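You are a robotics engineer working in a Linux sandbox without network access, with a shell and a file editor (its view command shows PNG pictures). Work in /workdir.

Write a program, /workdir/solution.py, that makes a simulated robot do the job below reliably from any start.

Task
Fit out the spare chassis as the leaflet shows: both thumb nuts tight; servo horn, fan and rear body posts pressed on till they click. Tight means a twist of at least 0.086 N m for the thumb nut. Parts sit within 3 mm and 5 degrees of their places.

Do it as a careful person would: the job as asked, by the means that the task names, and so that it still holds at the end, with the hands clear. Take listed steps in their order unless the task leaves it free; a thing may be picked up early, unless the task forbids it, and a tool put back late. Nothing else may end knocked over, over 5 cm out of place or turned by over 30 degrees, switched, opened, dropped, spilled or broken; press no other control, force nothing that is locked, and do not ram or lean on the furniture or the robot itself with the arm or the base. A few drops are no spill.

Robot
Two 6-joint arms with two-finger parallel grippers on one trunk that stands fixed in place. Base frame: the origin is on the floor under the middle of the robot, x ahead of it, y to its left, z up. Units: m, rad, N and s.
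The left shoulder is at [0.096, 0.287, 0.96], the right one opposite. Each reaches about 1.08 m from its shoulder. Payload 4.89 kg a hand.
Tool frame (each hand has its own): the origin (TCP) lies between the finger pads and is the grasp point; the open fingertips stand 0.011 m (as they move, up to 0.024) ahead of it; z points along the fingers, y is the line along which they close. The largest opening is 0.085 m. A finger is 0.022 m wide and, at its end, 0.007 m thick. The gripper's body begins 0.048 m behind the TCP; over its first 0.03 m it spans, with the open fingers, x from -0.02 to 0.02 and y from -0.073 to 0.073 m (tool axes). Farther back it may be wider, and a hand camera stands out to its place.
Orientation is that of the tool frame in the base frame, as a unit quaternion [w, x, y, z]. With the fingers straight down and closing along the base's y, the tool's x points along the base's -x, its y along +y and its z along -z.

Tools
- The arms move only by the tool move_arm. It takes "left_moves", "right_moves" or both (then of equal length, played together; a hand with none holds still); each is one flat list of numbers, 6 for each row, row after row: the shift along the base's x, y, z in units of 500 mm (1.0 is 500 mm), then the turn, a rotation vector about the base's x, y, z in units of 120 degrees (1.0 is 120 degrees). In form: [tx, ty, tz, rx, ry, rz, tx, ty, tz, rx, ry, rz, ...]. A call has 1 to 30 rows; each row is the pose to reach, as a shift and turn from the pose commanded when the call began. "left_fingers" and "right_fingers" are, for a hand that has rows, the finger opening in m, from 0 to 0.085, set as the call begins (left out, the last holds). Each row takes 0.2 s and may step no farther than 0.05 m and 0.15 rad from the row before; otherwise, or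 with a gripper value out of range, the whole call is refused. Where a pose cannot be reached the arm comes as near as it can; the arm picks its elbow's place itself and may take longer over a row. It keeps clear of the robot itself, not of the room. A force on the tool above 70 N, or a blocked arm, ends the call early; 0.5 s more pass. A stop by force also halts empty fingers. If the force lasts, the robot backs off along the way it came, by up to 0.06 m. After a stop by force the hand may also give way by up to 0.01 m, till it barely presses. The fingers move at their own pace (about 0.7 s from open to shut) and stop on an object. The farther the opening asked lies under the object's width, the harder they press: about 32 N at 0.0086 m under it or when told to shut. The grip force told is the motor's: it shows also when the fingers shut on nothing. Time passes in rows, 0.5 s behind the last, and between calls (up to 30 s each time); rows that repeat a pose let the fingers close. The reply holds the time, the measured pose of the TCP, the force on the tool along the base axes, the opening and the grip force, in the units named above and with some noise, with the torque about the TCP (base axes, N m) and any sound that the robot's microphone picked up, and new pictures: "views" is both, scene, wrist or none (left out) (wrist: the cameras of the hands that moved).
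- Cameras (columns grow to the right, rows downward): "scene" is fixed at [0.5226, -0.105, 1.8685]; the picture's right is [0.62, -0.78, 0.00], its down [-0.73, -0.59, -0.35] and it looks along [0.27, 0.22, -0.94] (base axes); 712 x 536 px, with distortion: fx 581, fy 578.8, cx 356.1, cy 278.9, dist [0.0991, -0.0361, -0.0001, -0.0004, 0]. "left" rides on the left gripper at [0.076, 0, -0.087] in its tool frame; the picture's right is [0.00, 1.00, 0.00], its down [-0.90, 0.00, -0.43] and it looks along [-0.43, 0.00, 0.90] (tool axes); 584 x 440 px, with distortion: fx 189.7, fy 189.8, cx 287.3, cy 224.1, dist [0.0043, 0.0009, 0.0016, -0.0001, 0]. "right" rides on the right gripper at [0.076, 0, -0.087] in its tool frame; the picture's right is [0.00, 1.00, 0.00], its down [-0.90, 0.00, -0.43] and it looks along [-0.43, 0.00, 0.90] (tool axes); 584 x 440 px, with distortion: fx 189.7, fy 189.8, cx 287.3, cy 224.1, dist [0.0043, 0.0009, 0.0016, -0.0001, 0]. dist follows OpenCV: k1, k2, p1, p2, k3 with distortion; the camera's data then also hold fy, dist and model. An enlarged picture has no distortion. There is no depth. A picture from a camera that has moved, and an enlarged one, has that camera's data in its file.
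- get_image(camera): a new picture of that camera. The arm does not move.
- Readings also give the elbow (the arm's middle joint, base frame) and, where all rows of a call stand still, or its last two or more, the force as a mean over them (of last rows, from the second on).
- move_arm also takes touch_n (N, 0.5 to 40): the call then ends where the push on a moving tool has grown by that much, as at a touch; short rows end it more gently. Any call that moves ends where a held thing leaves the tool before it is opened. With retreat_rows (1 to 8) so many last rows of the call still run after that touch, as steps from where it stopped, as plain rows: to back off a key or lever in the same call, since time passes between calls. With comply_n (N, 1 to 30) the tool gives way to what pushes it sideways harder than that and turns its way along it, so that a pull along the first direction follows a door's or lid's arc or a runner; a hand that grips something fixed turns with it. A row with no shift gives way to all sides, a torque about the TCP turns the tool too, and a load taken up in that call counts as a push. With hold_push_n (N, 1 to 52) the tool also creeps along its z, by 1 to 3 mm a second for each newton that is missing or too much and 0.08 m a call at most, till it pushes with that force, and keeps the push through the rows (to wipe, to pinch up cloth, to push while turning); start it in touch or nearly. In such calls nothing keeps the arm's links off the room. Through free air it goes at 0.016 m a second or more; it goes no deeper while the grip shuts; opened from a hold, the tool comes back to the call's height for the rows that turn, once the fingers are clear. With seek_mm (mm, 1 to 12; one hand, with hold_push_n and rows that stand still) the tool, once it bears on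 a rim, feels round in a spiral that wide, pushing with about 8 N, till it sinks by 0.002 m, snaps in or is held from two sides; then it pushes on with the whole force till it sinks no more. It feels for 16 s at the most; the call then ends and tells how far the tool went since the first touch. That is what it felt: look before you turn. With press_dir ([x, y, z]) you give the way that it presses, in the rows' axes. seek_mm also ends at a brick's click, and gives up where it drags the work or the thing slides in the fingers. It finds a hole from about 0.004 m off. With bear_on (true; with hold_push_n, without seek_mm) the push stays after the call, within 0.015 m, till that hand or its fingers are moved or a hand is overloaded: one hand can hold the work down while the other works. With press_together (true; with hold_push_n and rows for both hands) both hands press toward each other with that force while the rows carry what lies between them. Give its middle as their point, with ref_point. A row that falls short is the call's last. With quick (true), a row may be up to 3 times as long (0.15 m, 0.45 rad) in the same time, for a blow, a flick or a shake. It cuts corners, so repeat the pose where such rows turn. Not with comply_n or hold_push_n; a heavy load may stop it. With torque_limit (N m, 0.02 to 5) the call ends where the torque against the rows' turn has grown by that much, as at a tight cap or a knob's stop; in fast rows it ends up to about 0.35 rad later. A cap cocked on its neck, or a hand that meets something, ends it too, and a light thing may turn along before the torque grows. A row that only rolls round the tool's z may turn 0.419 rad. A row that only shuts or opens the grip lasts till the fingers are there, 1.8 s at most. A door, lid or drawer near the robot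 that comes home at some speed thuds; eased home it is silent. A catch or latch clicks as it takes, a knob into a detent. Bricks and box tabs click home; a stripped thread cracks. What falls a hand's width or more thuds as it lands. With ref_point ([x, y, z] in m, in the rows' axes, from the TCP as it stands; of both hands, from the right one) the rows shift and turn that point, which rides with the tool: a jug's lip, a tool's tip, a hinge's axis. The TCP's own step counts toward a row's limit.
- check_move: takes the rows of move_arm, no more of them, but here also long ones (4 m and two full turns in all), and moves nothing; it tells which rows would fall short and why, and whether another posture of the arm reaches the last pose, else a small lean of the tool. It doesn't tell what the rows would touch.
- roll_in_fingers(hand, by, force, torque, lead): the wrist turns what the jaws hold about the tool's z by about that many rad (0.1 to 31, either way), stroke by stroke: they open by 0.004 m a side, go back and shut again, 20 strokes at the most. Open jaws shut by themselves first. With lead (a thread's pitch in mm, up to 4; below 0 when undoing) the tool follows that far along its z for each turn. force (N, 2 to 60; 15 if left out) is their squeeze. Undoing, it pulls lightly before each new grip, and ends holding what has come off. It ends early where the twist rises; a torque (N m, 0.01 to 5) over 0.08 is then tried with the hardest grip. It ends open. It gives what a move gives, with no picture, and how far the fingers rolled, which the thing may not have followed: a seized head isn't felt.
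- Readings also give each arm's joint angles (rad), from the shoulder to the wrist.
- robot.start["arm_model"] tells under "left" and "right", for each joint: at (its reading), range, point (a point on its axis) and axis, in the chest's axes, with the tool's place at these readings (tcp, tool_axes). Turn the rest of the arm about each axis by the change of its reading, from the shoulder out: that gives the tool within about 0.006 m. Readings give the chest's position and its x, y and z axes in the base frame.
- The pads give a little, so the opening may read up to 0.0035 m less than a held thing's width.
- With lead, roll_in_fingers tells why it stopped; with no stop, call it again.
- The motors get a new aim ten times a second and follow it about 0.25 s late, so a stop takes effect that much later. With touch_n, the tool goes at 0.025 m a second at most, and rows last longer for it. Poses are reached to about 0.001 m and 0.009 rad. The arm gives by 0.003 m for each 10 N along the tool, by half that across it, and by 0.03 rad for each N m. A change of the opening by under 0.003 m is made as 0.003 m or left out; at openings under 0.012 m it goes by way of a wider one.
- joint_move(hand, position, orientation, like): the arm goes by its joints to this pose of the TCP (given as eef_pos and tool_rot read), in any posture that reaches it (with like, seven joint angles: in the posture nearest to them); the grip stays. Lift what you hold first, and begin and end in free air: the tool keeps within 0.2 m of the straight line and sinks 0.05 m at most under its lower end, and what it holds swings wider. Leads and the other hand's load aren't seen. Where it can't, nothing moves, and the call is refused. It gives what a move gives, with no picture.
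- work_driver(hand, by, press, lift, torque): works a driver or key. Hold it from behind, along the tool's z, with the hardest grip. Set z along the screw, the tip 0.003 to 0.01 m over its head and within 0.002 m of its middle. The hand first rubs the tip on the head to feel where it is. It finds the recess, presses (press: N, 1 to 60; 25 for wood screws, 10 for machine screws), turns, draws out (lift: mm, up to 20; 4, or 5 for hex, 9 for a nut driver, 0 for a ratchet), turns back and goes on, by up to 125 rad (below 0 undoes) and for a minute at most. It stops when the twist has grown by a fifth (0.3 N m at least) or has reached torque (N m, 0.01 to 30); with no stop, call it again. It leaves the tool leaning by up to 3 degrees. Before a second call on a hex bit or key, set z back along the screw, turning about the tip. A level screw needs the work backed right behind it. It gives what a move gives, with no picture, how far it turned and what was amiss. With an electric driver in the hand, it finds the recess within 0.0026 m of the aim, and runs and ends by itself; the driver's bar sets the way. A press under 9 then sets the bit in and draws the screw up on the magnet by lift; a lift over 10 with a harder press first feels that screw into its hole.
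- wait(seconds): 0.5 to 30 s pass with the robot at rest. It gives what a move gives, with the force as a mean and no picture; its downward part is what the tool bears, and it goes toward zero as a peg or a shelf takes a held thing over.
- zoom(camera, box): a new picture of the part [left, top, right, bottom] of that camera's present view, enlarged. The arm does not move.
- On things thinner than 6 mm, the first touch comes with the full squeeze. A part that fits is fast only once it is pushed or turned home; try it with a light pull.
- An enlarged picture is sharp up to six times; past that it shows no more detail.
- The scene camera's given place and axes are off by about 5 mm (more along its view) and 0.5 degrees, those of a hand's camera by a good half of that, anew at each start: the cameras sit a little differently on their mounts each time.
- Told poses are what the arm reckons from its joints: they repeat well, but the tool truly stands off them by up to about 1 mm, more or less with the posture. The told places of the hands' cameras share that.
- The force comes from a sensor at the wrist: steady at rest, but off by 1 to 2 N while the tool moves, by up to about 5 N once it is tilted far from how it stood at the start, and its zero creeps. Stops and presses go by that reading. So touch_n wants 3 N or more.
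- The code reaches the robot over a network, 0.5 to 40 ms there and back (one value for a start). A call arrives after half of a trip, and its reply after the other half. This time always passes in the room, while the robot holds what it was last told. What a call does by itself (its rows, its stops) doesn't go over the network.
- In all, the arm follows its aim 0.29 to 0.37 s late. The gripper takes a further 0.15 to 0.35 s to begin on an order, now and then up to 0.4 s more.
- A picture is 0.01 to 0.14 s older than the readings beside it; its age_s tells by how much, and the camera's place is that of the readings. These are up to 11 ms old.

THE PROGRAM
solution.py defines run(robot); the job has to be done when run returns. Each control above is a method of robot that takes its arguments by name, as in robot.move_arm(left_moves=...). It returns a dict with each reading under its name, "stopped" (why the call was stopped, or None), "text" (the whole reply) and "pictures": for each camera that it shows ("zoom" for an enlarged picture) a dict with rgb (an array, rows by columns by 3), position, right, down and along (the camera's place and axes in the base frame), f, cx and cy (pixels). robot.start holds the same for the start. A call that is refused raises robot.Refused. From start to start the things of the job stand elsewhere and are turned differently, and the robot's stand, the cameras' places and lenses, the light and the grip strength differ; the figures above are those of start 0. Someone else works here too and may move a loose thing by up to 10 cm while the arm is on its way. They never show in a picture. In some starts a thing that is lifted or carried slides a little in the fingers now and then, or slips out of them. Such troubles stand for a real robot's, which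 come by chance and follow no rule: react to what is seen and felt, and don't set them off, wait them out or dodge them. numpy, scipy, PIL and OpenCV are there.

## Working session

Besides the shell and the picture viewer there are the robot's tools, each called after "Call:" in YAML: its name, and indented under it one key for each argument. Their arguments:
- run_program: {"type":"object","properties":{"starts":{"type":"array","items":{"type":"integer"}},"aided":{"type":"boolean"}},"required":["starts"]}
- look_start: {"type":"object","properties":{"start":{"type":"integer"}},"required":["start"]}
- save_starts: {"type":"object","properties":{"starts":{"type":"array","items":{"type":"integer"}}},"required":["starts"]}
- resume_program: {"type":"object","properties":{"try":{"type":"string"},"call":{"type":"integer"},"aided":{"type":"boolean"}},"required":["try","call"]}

Start 0 reads:
t: 0.0
left_eef_pos: [0.6476, 0.4394, 1.094]
left_tool_rot: [0.0, 0.0, 1.0, -0.001]
left_wrist_force: [0.0, 0.0, 0.0]
left_moment: [0.0, 0.0, 0.0]
left_gripper_width: 0.0852
left_grasp_force: 0.2
left_joint angles: [-0.264, 0.195, 0.0, 1.478, 1.674, 1.569, -0.264]
left_elbow: [0.1419, 0.4351, 1.3769]
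right_eef_pos: [0.5329, -0.1734, 1.093]
right_tool_rot: [0.0, 0.0, 1.0, 0.0]
right_wrist_force: [0.0, 0.0, 0.0]
right_moment: [0.0, 0.0, 0.0]
right_gripper_width: 0.0852
right_grasp_force: 0.0
right_joint angles: [0.227, 0.065, 0.0, 1.632, 1.696, 1.571, 0.227]
right_elbow: [0.0849, -0.407, 1.3839]
chest position: [0.0, 0.0001, 0.9599]
chest axes: [[1.0, 0.0, 0.0], [0.0, 1.0, 0.0], [0.0, 0.0, 1.0]]
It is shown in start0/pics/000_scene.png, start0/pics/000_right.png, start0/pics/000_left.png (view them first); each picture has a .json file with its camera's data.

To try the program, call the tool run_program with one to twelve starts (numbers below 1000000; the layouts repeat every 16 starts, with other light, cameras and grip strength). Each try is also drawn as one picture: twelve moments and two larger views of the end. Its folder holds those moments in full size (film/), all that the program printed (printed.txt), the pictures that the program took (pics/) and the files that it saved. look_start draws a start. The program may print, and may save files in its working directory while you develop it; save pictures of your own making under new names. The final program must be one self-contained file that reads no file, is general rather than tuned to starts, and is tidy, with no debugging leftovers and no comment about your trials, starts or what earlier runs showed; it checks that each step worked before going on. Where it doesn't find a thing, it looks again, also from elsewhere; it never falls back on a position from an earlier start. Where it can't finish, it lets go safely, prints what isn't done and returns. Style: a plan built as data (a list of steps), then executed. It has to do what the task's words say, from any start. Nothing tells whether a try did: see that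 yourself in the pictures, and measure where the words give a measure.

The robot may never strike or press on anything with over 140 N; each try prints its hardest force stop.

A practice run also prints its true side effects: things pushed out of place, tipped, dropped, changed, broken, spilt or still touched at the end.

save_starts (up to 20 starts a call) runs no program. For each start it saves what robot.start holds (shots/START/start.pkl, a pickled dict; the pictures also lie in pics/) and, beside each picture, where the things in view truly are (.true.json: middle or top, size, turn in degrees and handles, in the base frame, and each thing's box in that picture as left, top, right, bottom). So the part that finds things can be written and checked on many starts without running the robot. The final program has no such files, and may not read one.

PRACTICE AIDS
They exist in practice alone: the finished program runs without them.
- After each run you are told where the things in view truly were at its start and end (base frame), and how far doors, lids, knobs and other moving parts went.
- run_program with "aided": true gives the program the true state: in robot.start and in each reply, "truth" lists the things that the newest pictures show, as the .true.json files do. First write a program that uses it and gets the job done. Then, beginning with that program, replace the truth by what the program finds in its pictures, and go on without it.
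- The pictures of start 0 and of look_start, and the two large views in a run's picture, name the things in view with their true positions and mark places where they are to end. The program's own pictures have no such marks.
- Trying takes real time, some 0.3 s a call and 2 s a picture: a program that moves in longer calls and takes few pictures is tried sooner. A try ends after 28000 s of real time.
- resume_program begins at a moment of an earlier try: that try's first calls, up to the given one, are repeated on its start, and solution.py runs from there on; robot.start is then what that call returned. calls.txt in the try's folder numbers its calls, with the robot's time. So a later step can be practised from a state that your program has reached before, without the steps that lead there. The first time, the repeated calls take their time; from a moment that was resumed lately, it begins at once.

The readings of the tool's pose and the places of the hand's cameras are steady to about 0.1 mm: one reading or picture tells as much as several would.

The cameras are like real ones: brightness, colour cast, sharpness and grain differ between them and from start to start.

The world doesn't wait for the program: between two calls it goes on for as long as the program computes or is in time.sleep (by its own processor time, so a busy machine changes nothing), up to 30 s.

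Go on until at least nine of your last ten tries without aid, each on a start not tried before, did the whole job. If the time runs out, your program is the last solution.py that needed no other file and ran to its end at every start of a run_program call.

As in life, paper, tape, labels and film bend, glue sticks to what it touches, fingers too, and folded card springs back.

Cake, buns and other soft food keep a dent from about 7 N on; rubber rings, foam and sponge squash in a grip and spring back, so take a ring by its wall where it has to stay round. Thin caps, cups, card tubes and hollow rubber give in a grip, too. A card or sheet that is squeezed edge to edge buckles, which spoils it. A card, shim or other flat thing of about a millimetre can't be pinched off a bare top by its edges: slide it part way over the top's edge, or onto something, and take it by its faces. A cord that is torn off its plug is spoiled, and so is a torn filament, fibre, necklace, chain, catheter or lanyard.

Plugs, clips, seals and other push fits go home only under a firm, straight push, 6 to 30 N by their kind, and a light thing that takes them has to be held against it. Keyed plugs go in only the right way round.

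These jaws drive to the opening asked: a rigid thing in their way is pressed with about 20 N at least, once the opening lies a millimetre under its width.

```bash
cd /workdir; ls -laR . | head -50; cat start0/pics/*.json; nproc; free -g; python3 -V
```

```text
.:
total 16
drwxr-xr-x  4 agent agent 4096 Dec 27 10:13 .
drwxr-xr-x 22 root  root  4096 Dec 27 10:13 ..
drwxr-xr-x  2 agent agent 4096 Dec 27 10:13 pics
drwxr-xr-x  3 agent agent 4096 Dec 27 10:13 start0

./pics:
total 8
drwxr-xr-x 2 agent agent 4096 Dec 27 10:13 .
drwxr-xr-x 4 agent agent 4096 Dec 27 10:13 ..

./start0:
total 12
drwxr-xr-x 3 agent agent 4096 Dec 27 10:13 .
drwxr-xr-x 4 agent agent 4096 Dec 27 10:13 ..
drwxr-xr-x 2 agent agent 4096 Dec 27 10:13 pics

./start0/pics:
total 1248
drwxr-xr-x 2 agent agent   4096 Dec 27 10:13 .
drwxr-xr-x 3 agent agent   4096 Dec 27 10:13 ..
-rw-r--r-- 1 agent agent    271 Jan  1  1970 000_left.json
-rw-r--r-- 1 agent agent 324047 Jan  1  1970 000_left.png
-rw-r--r-- 1 agent agent    271 Jan  1  1970 000_right.json
-rw-r--r-- 1 agent agent 327014 Jan  1  1970 000_right.png
-rw-r--r-- 1 agent agent    278 Jan  1  1970 000_scene.json
-rw-r--r-- 1 agent agent 601544 Jan  1  1970 000_scene.png
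{"position": [0.5712, 0.4398, 1.181], "right": [-0.0, 1.0, -0.0012], "down": [0.9026, 0.0005, 0.4305], "along": [0.4305, -0.0012, -0.9026], "f": 189.7, "cx": 287.3, "cy": 224.1, "fy": 189.8, "dist": [0.0043, 0.0009, 0.0016, -0.0001, 0], "model": "radial", "age_s": 0.032}{"position": [0.4566, -0.174, 1.1793], "right": [0.0001, 1.0, 0.0003], "down": [0.902, -0.0002, 0.4316], "along": [0.4316, 0.0002, -0.902], "f": 189.7, "cx": 287.3, "cy": 224.1, "fy": 189.8, "dist": [0.0043, 0.0009, 0.0016, -0.0001, 0], "model": "radial", "age_s": 0.031}{"position": [0.5226, -0.105, 1.8685], "right": [0.6239, -0.7815, 0.0], "down": [-0.7335, -0.5855, -0.3451], "along": [0.2697, 0.2153, -0.9386], "f": 581.0, "cx": 356.1, "cy": 278.9, "fy": 578.8, "dist": [0.0991, -0.0361, -0.0001, -0.0004, 0], "model": "radial", "age_s": 0.057}2
               total        used        free      shared  buff/cache   available
Mem:               3           0           3           0           0           3
Swap:              0           0           0
Python 3.13.15
```

View /workdir/start0/pics/000_scene.png

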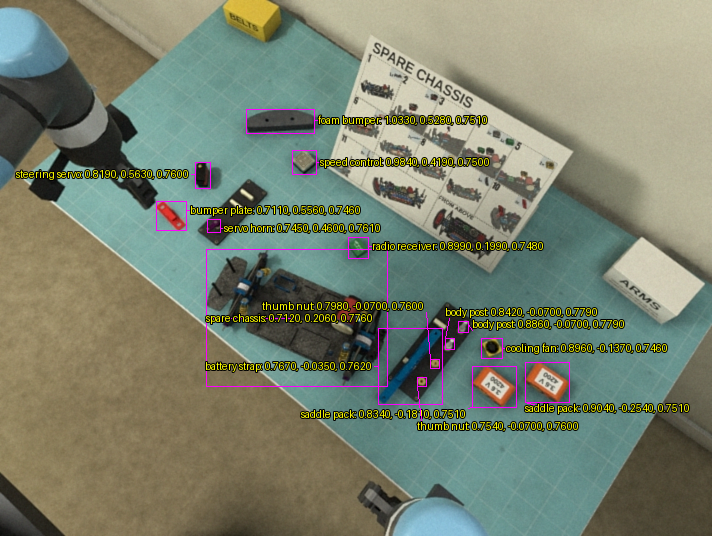

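View /workdir/start0/pics/000_right.png

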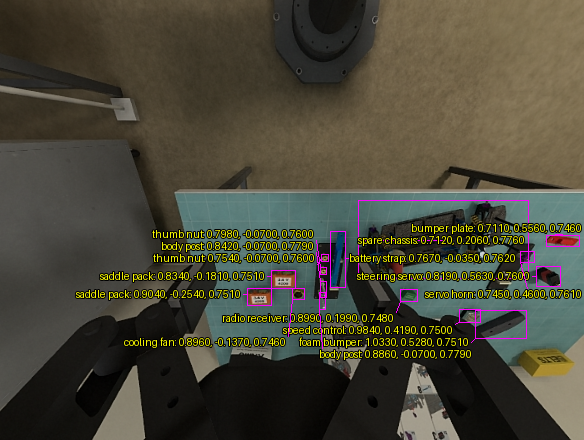

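View /workdir/start0/pics/000_left.png

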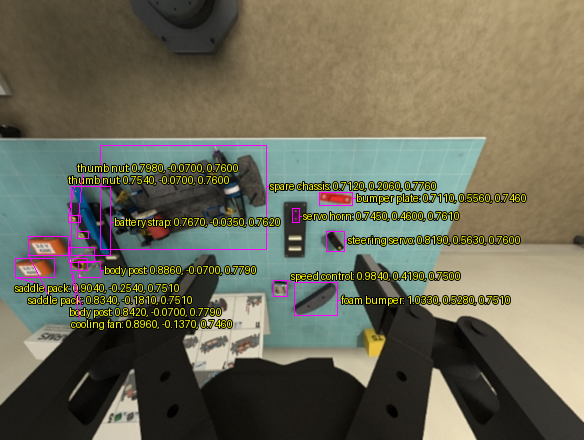

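Call:
save_starts:
  starts: [0,1,2,3,4,5,6,7,8,9,10,11,12,13,14,15]

```text
shots/0: start.pkl, pics/000_scene.true.json, pics/000_right.true.json, pics/000_left.true.json
shots/1: start.pkl, pics/000_scene.true.json, pics/000_right.true.json, pics/000_left.true.json
shots/2: start.pkl, pics/000_scene.true.json, pics/000_right.true.json, pics/000_left.true.json
shots/3: start.pkl, pics/000_scene.true.json, pics/000_right.true.json, pics/000_left.true.json
shots/4: start.pkl, pics/000_scene.true.json, pics/000_right.true.json, pics/000_left.true.json
shots/5: start.pkl, pics/000_scene.true.json, pics/000_right.true.json, pics/000_left.true.json
shots/6: start.pkl, pics/000_scene.true.json, pics/000_right.true.json, pics/000_left.true.json
shots/7: start.pkl, pics/000_scene.true.json, pics/000_right.true.json, pics/000_left.true.json
shots/8: start.pkl, pics/000_scene.true.json, pics/000_right.true.json, pics/000_left.true.json
shots/9: start.pkl, pics/000_scene.true.json, pics/000_right.true.json, pics/000_left.true.json
shots/10: start.pkl, pics/000_scene.true.json, pics/000_right.true.json, pics/000_left.true.json
shots/11: start.pkl, pics/000_scene.true.json, pics/000_right.true.json, pics/000_left.true.json
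shots/12: start.pkl, pics/000_scene.true.json, pics/000_right.true.json, pics/000_left.true.json
shots/13: start.pkl, pics/000_scene.true.json, pics/000_right.true.json, pics/000_left.true.json
shots/14: start.pkl, pics/000_scene.true.json, pics/000_right.true.json, pics/000_left.true.json
shots/15: start.pkl, pics/000_scene.true.json, pics/000_right.true.json, pics/000_left.true.json
```

Call:
look_start:
  start: 1

```text
t: 0.0
left_eef_pos: [0.5006, 0.3969, 1.091]
left_tool_rot: [0.0, 0.0, 1.0, 0.0]
left_wrist_force: [0.0, 0.0, 0.0]
left_moment: [0.0, 0.0, 0.0]
left_gripper_width: 0.0852
left_grasp_force: 0.0
left_joint angles: [-0.257, -0.162, 0.0, 1.852, 1.689, 1.571, -0.257]
left_elbow: [-0.0049, 0.396, 1.3792]
right_eef_pos: [0.6468, -0.1514, 1.0338]
right_tool_rot: [0.0, 0.0, 1.0, 0.001]
right_wrist_force: [0.0, 0.0, 0.0]
right_moment: [0.0, 0.0, 0.0]
right_gripper_width: 0.0852
right_grasp_force: 0.1
right_joint angles: [0.22, 0.356, 0.0, 1.426, 1.782, 1.569, 0.22]
right_elbow: [0.2031, -0.381, 1.358]
chest position: [-0.0001, -0.0002, 0.9599]
chest axes: [[1.0, 0.0, 0.0], [0.0, 1.0, 0.0], [0.0, 0.0, 1.0]]
pictures: runs/002_start1/pics/000_scene.png, runs/002_start1/pics/000_right.png, runs/002_start1/pics/000_left.png
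```

```bash
cd /workdir; ls -R shots/0 runs; cat shots/0/pics/000_scene.true.json; python3 -c "
import pickle
d=pickle.load(open('shots/0/start.pkl','rb'))
for k,v in d.items():
    if k=='pictures':
        for c,p in v.items(): print(c,{a:(b if a!='rgb' else b.shape) for a,b in p.items()})
    else: print(k,repr(v))
"; pip list 2>/dev/null
```

```text
runs:
002_start1

runs/002_start1:
pics

runs/002_start1/pics:
000_left.json
000_left.png
000_right.json
000_right.png
000_scene.json
000_scene.png

shots/0:
pics
start.pkl

shots/0/pics:
000_left.json
000_left.png
000_left.true.json
000_right.json
000_right.png
000_right.true.json
000_scene.json
000_scene.png
000_scene.true.json
{"time_s": 0.0, "things": [{"name": "spare chassis", "centre": [0.712, 0.206, 0.776], "size": [0.364, 0.188, 0.072], "yaw": -76.0, "tilt": 0, "foot_top_z": [0.74, 0.812], "box": [206, 249, 387, 386]}, {"name": "saddle pack", "centre": [0.904, -0.254, 0.751], "size": [0.069, 0.045, 0.023], "yaw": 92.0, "tilt": 0, "foot_top_z": [0.74, 0.763], "box": [525, 362, 569, 402]}, {"name": "saddle pack", "centre": [0.834, -0.181, 0.751], "size": [0.069, 0.045, 0.023], "yaw": 89.0, "tilt": 0, "foot_top_z": [0.74, 0.763], "box": [472, 366, 516, 407]}, {"name": "battery strap", "centre": [0.767, -0.035, 0.762], "size": [0.18, 0.018, 0.012], "yaw": -1.0, "tilt": 0, "foot_top_z": [0.756, 0.768], "box": [378, 328, 442, 404]}, {"name": "steering servo", "centre": [0.819, 0.563, 0.76], "size": [0.054, 0.02, 0.041], "yaw": -142.0, "tilt": 0, "foot_top_z": [0.74, 0.781], "box": [195, 162, 210, 188]}, {"name": "radio receiver", "centre": [0.899, 0.199, 0.748], "size": [0.034, 0.026, 0.017], "yaw": -107.0, "tilt": 0, "foot_top_z": [0.74, 0.757], "box": [348, 237, 368, 258]}, {"name": "speed control", "centre": [0.984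, 0.419, 0.75], "size": [0.038, 0.036, 0.021], "yaw": 82.0, "tilt": 0, "foot_top_z": [0.74, 0.761], "box": [292, 150, 316, 174]}, {"name": "foam bumper", "centre": [1.033, 0.528, 0.751], "size": [0.042, 0.148, 0.022], "yaw": -138.0, "tilt": 0, "foot_top_z": [0.74, 0.762], "box": [246, 109, 314, 133]}, {"name": "bumper plate", "centre": [0.711, 0.556, 0.746], "size": [0.078, 0.022, 0.012], "yaw": -98.0, "tilt": 0, "foot_top_z": [0.74, 0.752], "box": [156, 201, 186, 230]}, {"name": "thumb nut", "centre": [0.754, -0.07, 0.76], "size": [0.016, 0.016, 0.011], "yaw": -90.0, "tilt": 0, "foot_top_z": [0.754, 0.765], "box": [417, 377, 426, 386]}, {"name": "body post", "centre": [0.842, -0.07, 0.779], "size": [0.012, 0.012, 0.063], "yaw": -90.0, "tilt": 0, "foot_top_z": [0.747, 0.81], "box": [445, 338, 454, 349]}, {"name": "thumb nut", "centre": [0.798, -0.07, 0.76], "size": [0.016, 0.016, 0.011], "yaw": -90.0, "tilt": 0, "foot_top_z": [0.754, 0.765], "box": [430, 359, 439, 368]}, {"name": "body post", "centre": [0.886, -0.07, 0.779], "size": [0.012, 0.012, 0.063], "yaw": -90.0, "tilt": 0, "foot_top_z": [0.747, 0.81], "box": [458, 321, 468, 332]}, {"name": "servo horn", "centre": [0.745, 0.46, 0.761], "size": [0.015, 0.032, 0.011], "yaw": -90.0, "tilt": 0, "foot_top_z": [0.756, 0.767], "box": [207, 219, 220, 232]}, {"name": "cooling fan", "centre": [0.896, -0.137, 0.746], "size": [0.029, 0.029, 0.012], "yaw": 62.0, "tilt": 0, "foot_top_z": [0.74, 0.752], "box": [481, 338, 502, 358]}]}stopped None
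text 't: 0.0\nleft_eef_pos: [0.6476, 0.4394, 1.094]\nleft_tool_rot: [0.0, 0.0, 1.0, -0.001]\nleft_wrist_force: [0.0, 0.0, 0.0]\nleft_moment: [0.0, 0.0, 0.0]\nleft_gripper_width: 0.0852\nleft_grasp_force: 0.2\nleft_joint angles: [-0.264, 0.195, 0.0, 1.478, 1.674, 1.569, -0.264]\nleft_elbow: [0.1419, 0.4351, 1.3769]\nright_eef_pos: [0.5329, -0.1734, 1.093]\nright_tool_rot: [0.0, 0.0, 1.0, 0.0]\nright_wrist_force: [0.0, 0.0, 0.0]\nright_moment: [0.0, 0.0, 0.0]\nright_gripper_width: 0.0852\nright_grasp_force: 0.0\nright_joint angles: [0.227, 0.065, 0.0, 1.632, 1.696, 1.571, 0.227]\nright_elbow: [0.0849, -0.407, 1.3839]\nchest position: [0.0, 0.0001, 0.9599]\nchest axes: [[1.0, 0.0, 0.0], [0.0, 1.0, 0.0], [0.0, 0.0, 1.0]]'
t 0.0
left_eef_pos [0.6476, 0.4394, 1.094]
left_tool_rot [0.0, 0.0, 1.0, -0.001]
left_wrist_force [0.0, 0.0, 0.0]
left_moment [0.0, 0.0, 0.0]
left_gripper_width 0.0852
left_grasp_force 0.2
left_joint angles [-0.264, 0.195, 0.0, 1.478, 1.674, 1.569, -0.264]
left_elbow [0.1419, 0.4351, 1.3769]
right_eef_pos [0.5329, -0.1734, 1.093]
right_tool_rot [0.0, 0.0, 1.0, 0.0]
right_wrist_force [0.0, 0.0, 0.0]
right_moment [0.0, 0.0, 0.0]
right_gripper_width 0.0852
right_grasp_force 0.0
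right_joint angles [0.227, 0.065, 0.0, 1.632, 1.696, 1.571, 0.227]
right_elbow [0.0849, -0.407, 1.3839]
chest position [0.0, 0.0001, 0.9599]
chest axes [[1.0, 0.0, 0.0], [0.0, 1.0, 0.0], [0.0, 0.0, 1.0]]
scene {'position': array([ 0.5226, -0.105 ,  1.8685]), 'right': array([ 0.6239, -0.7815,  0.    ]), 'down': array([-0.7335, -0.5855, -0.3451]), 'along': array([ 0.2697,  0.2153, -0.9386]), 'f': 581.0, 'cx': 356.1, 'cy': 278.9, 'fy': 578.8, 'dist': array([ 0.0991, -0.0361, -0.0001, -0.0004,  0.    ]), 'model': 'radial', 'age_s': 0.057, 'rgb': (536, 712, 3)}
right {'position': array([ 0.4566, -0.174 ,  1.1793]), 'right': array([1.e-04, 1.e+00, 3.e-04]), 'down': array([ 9.020e-01, -2.000e-04,  4.316e-01]), 'along': array([ 4.316e-01,  2.000e-04, -9.020e-01]), 'f': 189.7, 'cx': 287.3, 'cy': 224.1, 'fy': 189.8, 'dist': array([ 0.0043,  0.0009,  0.0016, -0.0001,  0.    ]), 'model': 'radial', 'age_s': 0.031, 'rgb': (440, 584, 3)}
left {'position': array([0.5712, 0.4398, 1.181 ]), 'right': array([-0.    ,  1.    , -0.0012]), 'down': array([9.026e-01, 5.000e-04, 4.305e-01]), 'along': array([ 0.4305, -0.0012, -0.9026]), 'f': 189.7, 'cx': 287.3, 'cy': 224.1, 'fy': 189.8, 'dist': array([ 0.0043,  0.0009,  0.0016, -0.0001,  0.    ]), 'model': 'radial', 'age_s': 0.032, 'rgb': (440, 584, 3)}
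arm_model {'left': {'at': [-0.26337, 0.196, 0.0, 1.47917, 1.67395, 1.56992, -0.26302], 'range': [[-2.96706, 2.96706], [-1.65806, 1.95477], [0.0, 0.0], [0.03491, 2.86234], [-1.15192, 4.76475], [-2.96706, 2.96706], [-3.05433, 3.05433]], 'point': [[0.06, 0.42, 0.0], [0.0959, 0.2868, 0.0], [0.0959, 0.2868, 0.0], [0.1417, 0.4348, 0.4169], [0.5181, 0.5363, 0.3761], [0.5512, 0.4137, 0.3761], [0.6477, 0.4396, 0.276]], 'axis': [[0.0, 0.0, -1.0], [-0.2604, 0.9655, 0.0], [0.0, 0.0, 0.0], [-0.2604, 0.9655, 0.0], [0.2604, -0.9655, 0.0], [0.9655, 0.2604, -0.0011], [0.0008, 0.0011, 1.0]], 'slides': [False, False, False, False, False, False, False], 'tcp': [0.6476, 0.4394, 0.1339], 'tool_axes': [[-1.0, -0.0004, 0.0008], [-0.0004, 1.0, -0.0011], [-0.0008, -0.0011, -1.0]]}, 'right': {'at': [0.22619, 0.0637, 0.0, 1.63258, 1.69716, 1.57045, 0.22602], 'range': [[-2.96706, 2.96706], [-1.65806, 1.95477], [0.0, 0.0], [0.03491, 2.86234], [-1.15192, 4.76475], [-2.96706, 2.96706], [-3.05433, 3.05433]], 'point': [[0.06, -0.42, 0.0], [0.029, -0.2855, 0.0], [0.029, -0.2855, 0.0], [0.0848, -0.4071, 0.4241], [0.4638, -0.3199, 0.375], [0.4353, -0.1961, 0.375], [0.5328, -0.1736, 0.2751]], 'axis': [[0.0, 0.0, 1.0], [-0.2243, 0.9745, 0.0], [0.0, 0.0, 0.0], [-0.2243, 0.9745, 0.0], [0.2243, -0.9745, 0.0], [-0.9745, -0.2243, -0.0008], [0.0007, 0.0005, -1.0]], 'slides': [False, False, False, False, False, False, False], 'tcp': [0.5329, -0.1736, 0.1331], 'tool_axes': [[-1.0, -0.0002, -0.0007], [-0.0002, 1.0, 0.0005], [0.0007, 0.0005, -1.0]]}}
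```

View /workdir/runs/002_start1/pics/000_scene.png

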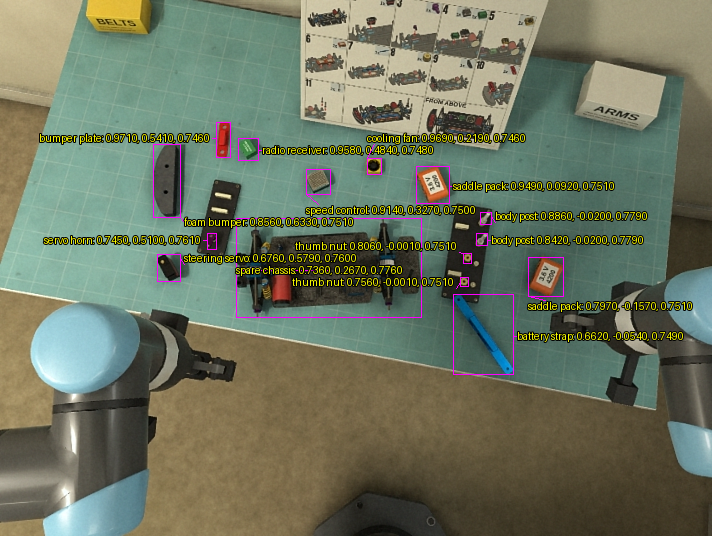

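```bash
cd /workdir; mkdir -p v; cat > mont.py <<'E'
import sys
from PIL import Image
def mont(files,out,cols=2,scale=1.0):
    ims=[Image.open(f).convert('RGB') if isinstance(f,str) else f for f in files]
    ims=[i.resize((int(i.width*scale),int(i.height*scale)),Image.LANCZOS) for i in ims]
    w=max(i.width for i in ims);h=max(i.height for i in ims)
    rows=(len(ims)+cols-1)//cols
    M=Image.new('RGB',(w*cols,h*rows))
    for k,i in enumerate(ims): M.paste(i,((k%cols)*w,(k//cols)*h))
    M.save(out)
if __name__=='__main__':
    mont(sys.argv[4:],sys.argv[1],int(sys.argv[2]),float(sys.argv[3]))
E
python3 mont.py v/a.png 3 0.9 shots/{0,1,2,3,4,5}/pics/000_scene.png
python3 mont.py v/b.png 3 0.9 shots/{6,7,8,9,10,11}/pics/000_scene.png
python3 - <<'E'
import json
for s in range(16):
    th={}
    for c in ['scene','left','right']:
        for t in json.load(open(f'shots/{s}/pics/000_{c}.true.json'))['things']:
            th[(t['name'],tuple(t['centre']))]=t
    j=json.load(open(f'shots/{s}/pics/000_scene.json'))
    print('start',s,len(th),j['position'],j['f'])
    print('   '+'; '.join(f"{t['name'].split()[-1]} {t['centre'][0]:.3f} {t['centre'][1]:.3f} {t['centre'][2]:.3f} {t['yaw']:.0f}"+(f" T{t['tilt']}" if t['tilt'] else '') for t in th.values()))
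E
python3 -c "import scipy,cv2,numpy;print(scipy.__version__,cv2.__version__,numpy.__version__)"; python3 -c "import matplotlib" ; python3 -c "import torch"; which gcc g++
```

```text
start 0 15 [0.5226, -0.105, 1.8685] 581.0
   chassis 0.712 0.206 0.776 -76; pack 0.904 -0.254 0.751 92; pack 0.834 -0.181 0.751 89; strap 0.767 -0.035 0.762 -1; servo 0.819 0.563 0.760 -142; receiver 0.899 0.199 0.748 -107; control 0.984 0.419 0.750 82; bumper 1.033 0.528 0.751 -138; plate 0.711 0.556 0.746 -98; nut 0.754 -0.070 0.760 -90; post 0.842 -0.070 0.779 -90; nut 0.798 -0.070 0.760 -90; post 0.886 -0.070 0.779 -90; horn 0.745 0.460 0.761 -90; fan 0.896 -0.137 0.746 62
start 1 15 [0.5039, 0.1649, 1.8442] 560.2
   chassis 0.736 0.267 0.776 104; pack 0.949 0.092 0.751 32; pack 0.797 -0.157 0.751 -15; strap 0.662 -0.054 0.749 44 T3; servo 0.676 0.579 0.760 -140; receiver 0.958 0.484 0.748 -137; control 0.914 0.327 0.750 127; bumper 0.856 0.633 0.751 -79; plate 0.971 0.541 0.746 -172; nut 0.756 -0.001 0.751 -88; post 0.842 -0.020 0.779 -90; nut 0.806 -0.001 0.751 -72; post 0.886 -0.020 0.779 -90; horn 0.745 0.510 0.761 -90; fan 0.969 0.219 0.746 -171
start 2 15 [0.5509, -0.0741, 1.8427] 634.0
   chassis 0.705 0.163 0.776 90; pack 0.766 -0.258 0.751 101; pack 0.876 0.071 0.751 -90; strap 0.820 -0.081 0.762 0; servo 0.650 0.502 0.760 -133; receiver 0.948 -0.014 0.748 29; control 0.971 -0.081 0.750 -8; bumper 0.860 0.564 0.751 -37; plate 0.921 0.347 0.746 -66; nut 0.767 -0.129 0.751 -89; post 0.842 -0.120 0.779 -90; nut 0.798 -0.120 0.760 -90; post 0.886 -0.120 0.779 -90; horn 0.745 0.410 0.761 -90; fan 0.974 -0.265 0.746 -174
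start 3 15 [0.6201, 0.3178, 1.8543] 602.1
   chassis 0.824 0.277 0.776 -91; pack 0.658 -0.106 0.751 100; pack 0.643 0.031 0.751 168; strap 0.909 0.055 0.746 -179; servo 0.634 0.523 0.760 -124; receiver 0.966 0.361 0.748 7; control 0.659 0.158 0.750 -149; bumper 1.014 0.527 0.751 -174; plate 0.794 0.682 0.746 132; nut 0.754 -0.020 0.760 -90; post 0.842 -0.020 0.779 -90; nut 0.839 0.011 0.751 -87; post 0.886 -0.020 0.779 -90; horn 0.745 0.510 0.761 -90; fan 0.984 -0.035 0.746 136
start 4 15 [0.5464, 0.0795, 1.9171] 645.2
   chassis 0.748 0.054 0.776 -96; pack 0.627 -0.276 0.751 -91; pack 0.892 -0.293 0.751 -136; strap 0.773 -0.361 0.746 87; servo 0.667 0.344 0.760 -14; receiver 0.946 0.221 0.748 91; control 0.979 0.344 0.750 -45; bumper 0.941 0.464 0.751 -165; plate 0.801 0.357 0.750 82 T6; nut 0.765 -0.205 0.751 -101; post 0.842 -0.220 0.779 -90; nut 0.811 -0.206 0.751 -98; post 0.886 -0.220 0.779 -90; horn 0.745 0.310 0.761 -90; fan 0.967 0.093 0.746 -3
start 5 15 [-0.0144, 0.9771, 1.7054] 734.4
   chassis 0.788 0.293 0.776 -91; pack 0.803 -0.118 0.751 -135; pack 0.788 -0.229 0.751 -10; strap 0.842 0.066 0.746 -174; servo 0.783 0.642 0.760 -110; receiver 0.977 0.480 0.748 -144; control 1.002 -0.006 0.750 59; bumper 0.986 0.594 0.751 -141; plate 0.959 0.342 0.746 -169; nut 0.759 -0.005 0.751 -87; post 0.842 -0.020 0.779 -90; nut 0.811 0.008 0.751 -91; post 0.886 -0.020 0.779 -90; horn 0.745 0.510 0.761 -90; fan 0.953 0.197 0.746 -177
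start 6 15 [0.527, 0.2175, 1.939] 558.5
   chassis 0.665 0.255 0.776 -81; pack 0.891 -0.097 0.751 157; pack 0.659 -0.052 0.751 -43; strap 0.960 -0.196 0.746 -154; servo 0.975 0.479 0.760 -141; receiver 0.855 0.343 0.748 80; control 0.888 0.283 0.750 -118; bumper 0.939 0.694 0.751 -23; plate 0.941 0.395 0.746 159; nut 0.754 -0.020 0.760 -90; post 0.842 -0.020 0.779 -90; nut 0.787 0.012 0.751 -92; post 0.886 -0.020 0.779 -90; horn 0.745 0.510 0.761 -90; fan 1.024 -0.001 0.746 -99
start 7 15 [0.589, 0.1533, 1.8717] 541.5
   chassis 0.746 0.267 0.776 86; pack 0.845 -0.214 0.751 88; pack 0.923 -0.100 0.751 -40; strap 0.717 -0.129 0.746 -70; servo 0.643 0.563 0.760 -156; receiver 0.944 0.315 0.748 178; control 0.900 0.459 0.750 -109; bumper 1.045 0.511 0.751 132; plate 0.795 0.700 0.746 -74; nut 0.754 -0.020 0.760 -90; post 0.842 -0.020 0.779 -90; nut 0.806 0.000 0.751 -86; post 0.886 -0.020 0.779 -90; horn 0.745 0.510 0.761 -90; fan 0.891 0.137 0.746 -110
start 8 15 [0.5742, -0.1568, 1.8563] 483.8
   chassis 0.725 0.067 0.776 -94; pack 0.742 -0.365 0.751 8; pack 0.879 -0.045 0.751 108; strap 0.717 -0.177 0.756 -177 T7; servo 0.858 0.415 0.760 144; receiver 1.005 0.249 0.748 75; control 0.913 0.098 0.750 145; bumper 0.782 0.455 0.751 -174; plate 0.945 0.488 0.746 -84; nut 0.754 -0.220 0.760 -90; post 0.842 -0.220 0.779 -90; nut 0.809 -0.216 0.755 -86 T42; post 0.886 -0.220 0.779 -90; horn 0.745 0.310 0.761 -90; fan 0.902 -0.306 0.746 84
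start 9 15 [0.5554, 0.0582, 1.8602] 701.4
   chassis 0.811 0.178 0.776 -92; pack 0.820 -0.293 0.751 -58; pack 1.046 -0.150 0.751 -47; strap 0.791 -0.040 0.748 167 T108; servo 0.675 0.503 0.760 62; receiver 0.968 0.159 0.748 -95; control 0.954 0.261 0.750 154; bumper 0.971 0.496 0.751 -95; plate 0.951 0.368 0.746 -108; nut 0.754 -0.120 0.760 -90; post 0.842 -0.120 0.779 -90; nut 0.798 -0.120 0.760 -90; post 0.886 -0.120 0.779 -90; horn 0.745 0.410 0.761 -90; fan 0.961 0.027 0.746 134
start 10 15 [0.4298, -0.1474, 2.1254] 734.4
   chassis 0.713 0.144 0.776 -86; pack 0.742 -0.235 0.751 -8; pack 0.963 -0.045 0.751 88; strap 0.874 0.062 0.746 79; servo 0.923 0.537 0.760 45; receiver 0.657 0.369 0.748 -65; control 0.910 0.230 0.750 141; bumper 1.037 0.463 0.751 -91; plate 0.791 0.509 0.746 -61; nut 0.754 -0.170 0.760 -90; post 0.842 -0.170 0.779 -90; nut 0.800 -0.147 0.751 -89; post 0.886 -0.170 0.779 -90; horn 0.745 0.360 0.761 -90; fan 0.958 0.141 0.746 -4
start 11 15 [0.4369, 0.1441, 1.8406] 660.7
   chassis 0.750 0.102 0.776 -95; pack 0.687 -0.278 0.751 -140; pack 0.853 -0.310 0.751 -178; strap 0.820 -0.131 0.762 0; servo 0.676 0.591 0.760 -14; receiver 0.918 0.507 0.748 18; control 0.978 -0.120 0.750 -43; bumper 0.736 0.435 0.751 97; plate 0.982 0.387 0.746 15; nut 0.754 -0.170 0.760 -90; post 0.842 -0.170 0.779 -90; nut 0.798 -0.170 0.760 -90; post 0.886 -0.170 0.779 -90; horn 0.745 0.360 0.761 -90; fan 0.899 -0.020 0.746 177
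start 12 15 [0.5585, 0.0425, 1.9376] 629.5
   chassis 0.722 0.028 0.776 -72; pack 0.663 -0.228 0.751 -74; pack 0.946 -0.416 0.751 37; strap 0.952 -0.095 0.746 77; servo 0.832 0.382 0.760 -172; receiver 0.974 0.347 0.748 -125; control 0.937 0.218 0.750 146; bumper 0.935 0.516 0.751 169; plate 0.733 0.444 0.746 -94; nut 0.749 -0.208 0.751 -102; post 0.842 -0.220 0.779 -90; nut 0.789 -0.202 0.751 -88; post 0.886 -0.220 0.779 -90; horn 0.745 0.310 0.761 -90; fan 0.846 -0.277 0.746 158
start 13 15 [0.5535, 0.0638, 1.8688] 593.6
   chassis 0.711 0.214 0.776 -88; pack 0.963 -0.246 0.751 53; pack 0.872 0.192 0.751 -162; strap 0.735 -0.196 0.746 -165; servo 0.700 0.535 0.760 -122; receiver 0.920 0.448 0.748 141; control 0.994 0.045 0.750 90; bumper 0.827 0.611 0.751 -121; plate 0.975 0.460 0.746 98; nut 0.773 -0.080 0.751 -93; post 0.842 -0.070 0.779 -90; nut 0.798 -0.070 0.760 -90; post 0.886 -0.070 0.779 -90; horn 0.745 0.460 0.761 -90; fan 0.914 0.112 0.746 153
start 14 15 [0.5469, 0.0618, 1.8208] 571.1
   chassis 0.817 0.147 0.776 -96; pack 0.957 -0.217 0.751 -131; pack 0.646 -0.128 0.751 154; strap 0.820 -0.081 0.762 0; servo 0.645 0.383 0.760 -18; receiver 1.002 0.516 0.748 179; control 0.999 -0.051 0.750 -118; bumper 0.791 0.539 0.751 168; plate 0.655 0.168 0.746 80; nut 0.754 -0.120 0.760 -90; post 0.842 -0.120 0.779 -90; nut 0.798 -0.120 0.760 -90; post 0.886 -0.120 0.779 -90; horn 0.745 0.410 0.761 -90; fan 0.990 0.062 0.746 8
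start 15 15 [0.4956, -0.1452, 1.8677] 653.9
   chassis 0.791 0.068 0.776 -92; pack 0.720 -0.430 0.751 -25; pack 0.954 -0.284 0.751 15; strap 0.820 -0.181 0.762 0; servo 0.806 0.422 0.760 -65; receiver 0.645 0.248 0.748 -178; control 1.000 0.060 0.750 -164; bumper 0.970 0.283 0.751 0; plate 0.961 0.469 0.746 103; nut 0.775 -0.225 0.754 -102 T90; post 0.842 -0.220 0.779 -90; nut 0.810 -0.223 0.755 -96 T38; post 0.886 -0.220 0.779 -90; horn 0.745 0.310 0.761 -90; fan 0.964 -0.042 0.746 164
1.16.1 4.12.0 2.3.5Traceback (most recent call last):
  File "<string>", line 1, in <module>
    import matplotlib
ModuleNotFoundError: No module named 'matplotlib'
Traceback (most recent call last):
  File "<string>", line 1, in <module>
    import torch
ModuleNotFoundError: No module named 'torch'
which: no gcc in (/usr/local/sbin:/usr/local/bin:/usr/sbin:/usr/bin:/sbin:/bin)
which: no g++ in (/usr/local/sbin:/usr/local/bin:/usr/sbin:/usr/bin:/sbin:/bin)
```

View /workdir/v/a.png

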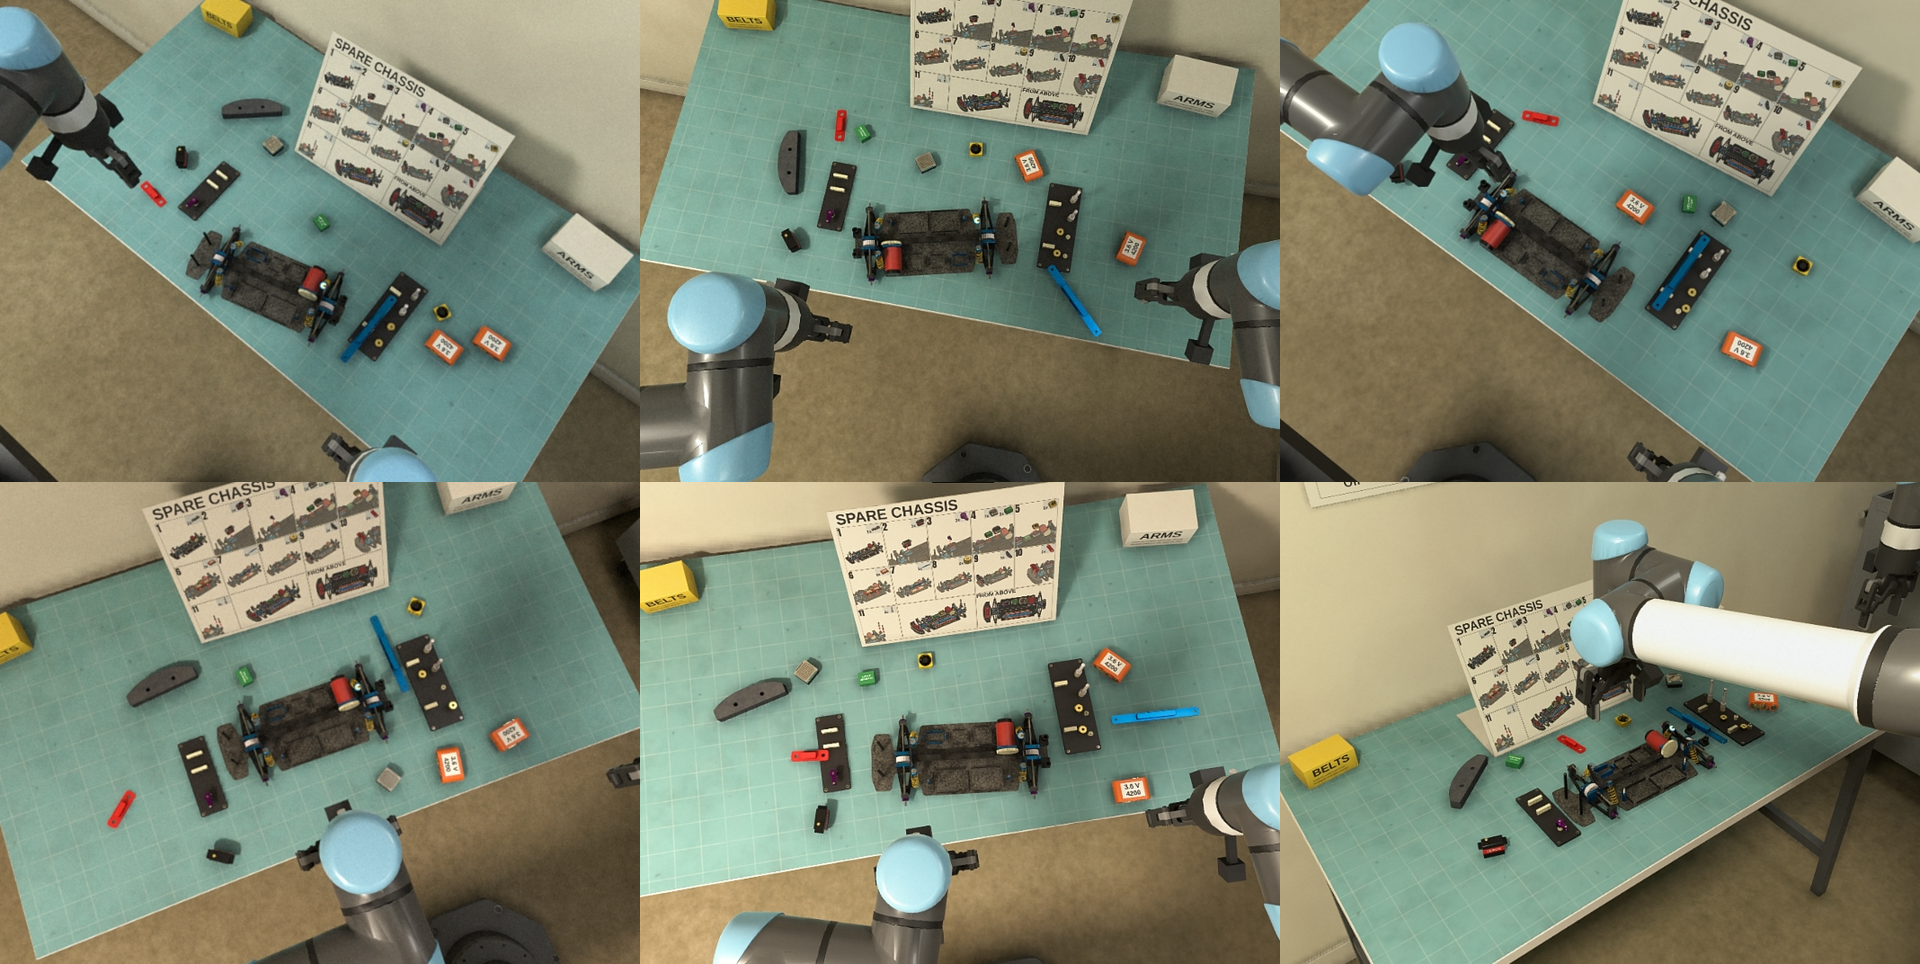

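```bash
cd /workdir; cat > solution.py <<'E'
import numpy as np, pickle, time
from PIL import Image
from scipy.spatial.transform import Rotation as Rot
def q2R(q): return Rot.from_quat([q[1],q[2],q[3],q[0]]).as_matrix()
def run(robot):
    print([m for m in dir(robot) if not m.startswith('_')])
    st=robot.start
    print(st.keys())
    print(st.get('truth'))
    r=robot.zoom(camera='scene',box=[320,20,580,280])
    print(r['text']); print(r.keys()); print({k:(v if k!='rgb' else v.shape) for k,v in r['pictures']['zoom'].items()})
    r=robot.zoom(camera='scene',box=[200,240,400,390])
    def goto(hand,p,R):
        cur=robot.wait(seconds=0.5)
        p0=np.array(cur[hand+'_eef_pos']);R0=q2R(cur[hand+'_tool_rot'])
        d=np.array(p)-p0; rv=Rot.from_matrix(R@R0.T).as_rotvec()
        n=int(max(np.linalg.norm(d)/0.04,np.linalg.norm(rv)/0.12))+1
        rows=[]
        for k in range(1,n+1):
            rows+=list(d*k/n/0.5)+list(rv*k/n/np.radians(120))
        return robot.move_arm(**{hand+'_moves':[float(x) for x in rows],'views':'both'})
    R0=np.diag([-1.,1,-1])
    # look at the leaflet
    R=Rot.from_euler('y',-25,degrees=True).as_matrix()@R0
    r=goto('left',[0.85,0.1,1.02],R)
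    print(r['text'])
    r=robot.zoom(camera='left',box=[150,80,430,290])
E
```

```text
(no output)
```

Call:
run_program:
  starts: [0]
  aided: true

```text
start 0: the program ran to its end; ended at 5 s after 5 calls; force stops 0; side effects: none; picture: runs/003_start0/film.png
truly, at the start (base frame, m): spare chassis middle [0.712, 0.206, 0.776], turned -76.0 degrees; saddle pack middle [0.904, -0.254, 0.751], turned 92.0 degrees; saddle pack middle [0.834, -0.181, 0.751], turned 89.0 degrees; battery strap middle [0.767, -0.035, 0.762], turned -1.0 degrees; steering servo middle [0.819, 0.563, 0.76], turned -142.0 degrees; radio receiver middle [0.899, 0.199, 0.748], turned -107.0 degrees; speed control middle [0.984, 0.419, 0.75], turned 82.0 degrees; foam bumper middle [1.033, 0.528, 0.751], turned -138.0 degrees; bumper plate middle [0.711, 0.556, 0.746], turned -98.0 degrees; thumb nut middle [0.754, -0.07, 0.76], turned -90.0 degrees; body post middle [0.842, -0.07, 0.779], turned -90.0 degrees; thumb nut middle [0.798, -0.07, 0.76], turned -90.0 degrees; body post middle [0.886, -0.07, 0.779], turned -90.0 degrees; servo horn middle [0.745, 0.46, 0.761], turned -90.0 degrees; cooling fan middle [0.896, -0.137, 0.746], turned 62.0 degrees
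truly, at the end (base frame, m): spare chassis middle [0.712, 0.206, 0.776], turned -76.0 degrees; saddle pack middle [0.904, -0.254, 0.751], turned 92.0 degrees; saddle pack middle [0.834, -0.181, 0.751], turned 89.0 degrees; battery strap middle [0.767, -0.035, 0.762], turned -1.0 degrees; steering servo middle [0.819, 0.563, 0.76], turned -142.0 degrees; radio receiver middle [0.899, 0.199, 0.748], turned -107.0 degrees; speed control middle [0.984, 0.419, 0.75], turned 82.0 degrees; foam bumper middle [1.033, 0.528, 0.751], turned -138.0 degrees; bumper plate middle [0.711, 0.556, 0.746], turned -98.0 degrees; thumb nut middle [0.754, -0.07, 0.76], turned -90.0 degrees; body post middle [0.842, -0.07, 0.779], turned -90.0 degrees; thumb nut middle [0.798, -0.07, 0.76], turned -90.0 degrees; body post middle [0.886, -0.07, 0.779], turned -90.0 degrees; servo horn middle [0.745, 0.46, 0.761], turned -90.0 degrees; cooling fan middle [0.896, -0.137, 0.746], turned 62.0 degrees; leaflet middle [1.113, 0.166, 0.873], turned -88.0 degrees
 0, 'foot_top_z': [0.74, 0.757]}, {'name': 'speed control', 'centre': [0.984, 0.419, 0.75], 'size': [0.038, 0.036, 0.021], 'yaw': 82.0, 'tilt': 0, 'foot_top_z': [0.74, 0.761]}, {'name': 'foam bumper', 'centre': [1.033, 0.528, 0.751], 'size': [0.042, 0.148, 0.022], 'yaw': -138.0, 'tilt': 0, 'foot_top_z': [0.74, 0.762]}, {'name': 'bumper plate', 'centre': [0.711, 0.556, 0.746], 'size': [0.078, 0.022, 0.012], 'yaw': -98.0, 'tilt': 0, 'foot_top_z': [0.74, 0.752]}, {'name': 'thumb nut', 'centre': [0.754, -0.07, 0.76], 'size': [0.016, 0.016, 0.011], 'yaw': -90.0, 'tilt': 0, 'foot_top_z': [0.754, 0.765]}, {'name': 'body post', 'centre': [0.842, -0.07, 0.779], 'size': [0.012, 0.012, 0.063], 'yaw': -90.0, 'tilt': 0, 'foot_top_z': [0.747, 0.81]},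 {'name': 'thumb nut', 'centre': [0.798, -0.07, 0.76], 'size': [0.016, 0.016, 0.011], 'yaw': -90.0, 'tilt': 0, 'foot_top_z': [0.754, 0.765]}, {'name': 'body post', 'centre': [0.886, -0.07, 0.779], 'size': [0.012, 0.012, 0.063], 'yaw': -90.0, 'tilt': 0, 'foot_top_z': [0.747, 0.81]}, {'name': 'servo horn', 'centre': [0.745, 0.46, 0.761], 'size': [0.015, 0.032, 0.011], 'yaw': -90.0, 'tilt': 0, 'foot_top_z': [0.756, 0.767]}, {'name': 'cooling fan', 'centre': [0.896, -0.137, 0.746], 'size': [0.029, 0.029, 0.012], 'yaw': 62.0, 'tilt': 0, 'foot_top_z': [0.74, 0.752]}]
2.10 times; it has an f, cx and cy of its own
dict_keys(['stopped', 'text', '2.10 times; it has an f, cx and cy of its own', 'truth', 'pictures'])
{'position': array([ 0.5226, -0.105 ,  1.8685]), 'right': array([ 0.6239, -0.7815,  0.    ]), 'down': array([-0.7335, -0.5855, -0.3451]), 'along': array([ 0.2697,  0.2153, -0.9386]), 'f': 1221.5, 'cx': 161.5, 'cy': 536.5, 'age_s': 0.06, 'rgb': (539, 712, 3)}
t: 4.8
left_eef_pos: [0.8503, 0.1011, 1.0199]
left_tool_rot: [0.216, -0.001, 0.976, 0.001]
left_wrist_force: [0.4, 0.1, 0.1]
left_moment: [-0.06, 0.03, -0.04]
left_gripper_width: 0.0852
left_grasp_force: 0.0
left_joint angles: [0.257, 0.698, 0.0, 1.098, 2.218, 1.681, 0.236]
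left_elbow: [0.3217, 0.344, 1.2859]
right_eef_pos: [0.5329, -0.1734, 1.093]
right_tool_rot: [0.0, 0.0, 1.0, 0.0]
right_wrist_force: [0.2, -0.2, -0.5]
right_moment: [0.04, 0.05, 0.0]
right_gripper_width: 0.0852
right_grasp_force: 0.0
right_joint angles: [0.227, 0.065, 0.0, 1.632, 1.696, 1.571, 0.227]
right_elbow: [0.0849, -0.407, 1.3839]
left joints allow a turn about the tool's z of: [3.142, -2.793]
chest position: [0.0, 0.0001, 0.9599]
chest axes: [[1.0, 0.0, 0.0], [0.0, 1.0, 0.0], [0.0, 0.0, 1.0]]
```

```bash
cd /workdir; ls -R runs/003_start0 | head -60; cat runs/003_start0/calls.txt; head -c 600 runs/003_start0/printed.txt
```

```text
runs/003_start0:
calls.txt
film
film.png
pics
printed.txt
solution.py

runs/003_start0/film:
00_0s.png
01_0s.png
02_0s.png
03_5s.png
04_5s.png
05_5s.png
06_5s.png
07_5s.png
08_5s.png
09_5s.png
10_5s.png
11_5s.png

runs/003_start0/pics:
000_left.json
000_left.png
000_right.json
000_right.png
000_scene.json
000_scene.png
001_zoom.json
001_zoom.png
002_zoom.json
002_zoom.png
004_left.json
004_left.png
004_scene.json
004_scene.png
005_zoom.json
005_zoom.png
1 0.1 s zoom
2 0.1 s zoom
3 1.1 s wait
4 4.8 s move_arm
5 4.8 s zoom
['Refused', 'start']
dict_keys(['stopped', 'text', 't', 'left_eef_pos', 'left_tool_rot', 'left_wrist_force', 'left_moment', 'left_gripper_width', 'left_grasp_force', 'left_joint angles', 'left_elbow', 'right_eef_pos', 'right_tool_rot', 'right_wrist_force', 'right_moment', 'right_gripper_width', 'right_grasp_force', 'right_joint angles', 'right_elbow', 'chest position', 'chest axes', 'truth', 'pictures', 'arm_model'])
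[{'name': 'spare chassis', 'centre': [0.712, 0.206, 0.776], 'size': [0.364, 0.188, 0.072], 'yaw': -76.0, 'tilt': 0, 'foot_top_z': [0.74, 0.812]}, {'name': 'saddle pack', 'centre':
```

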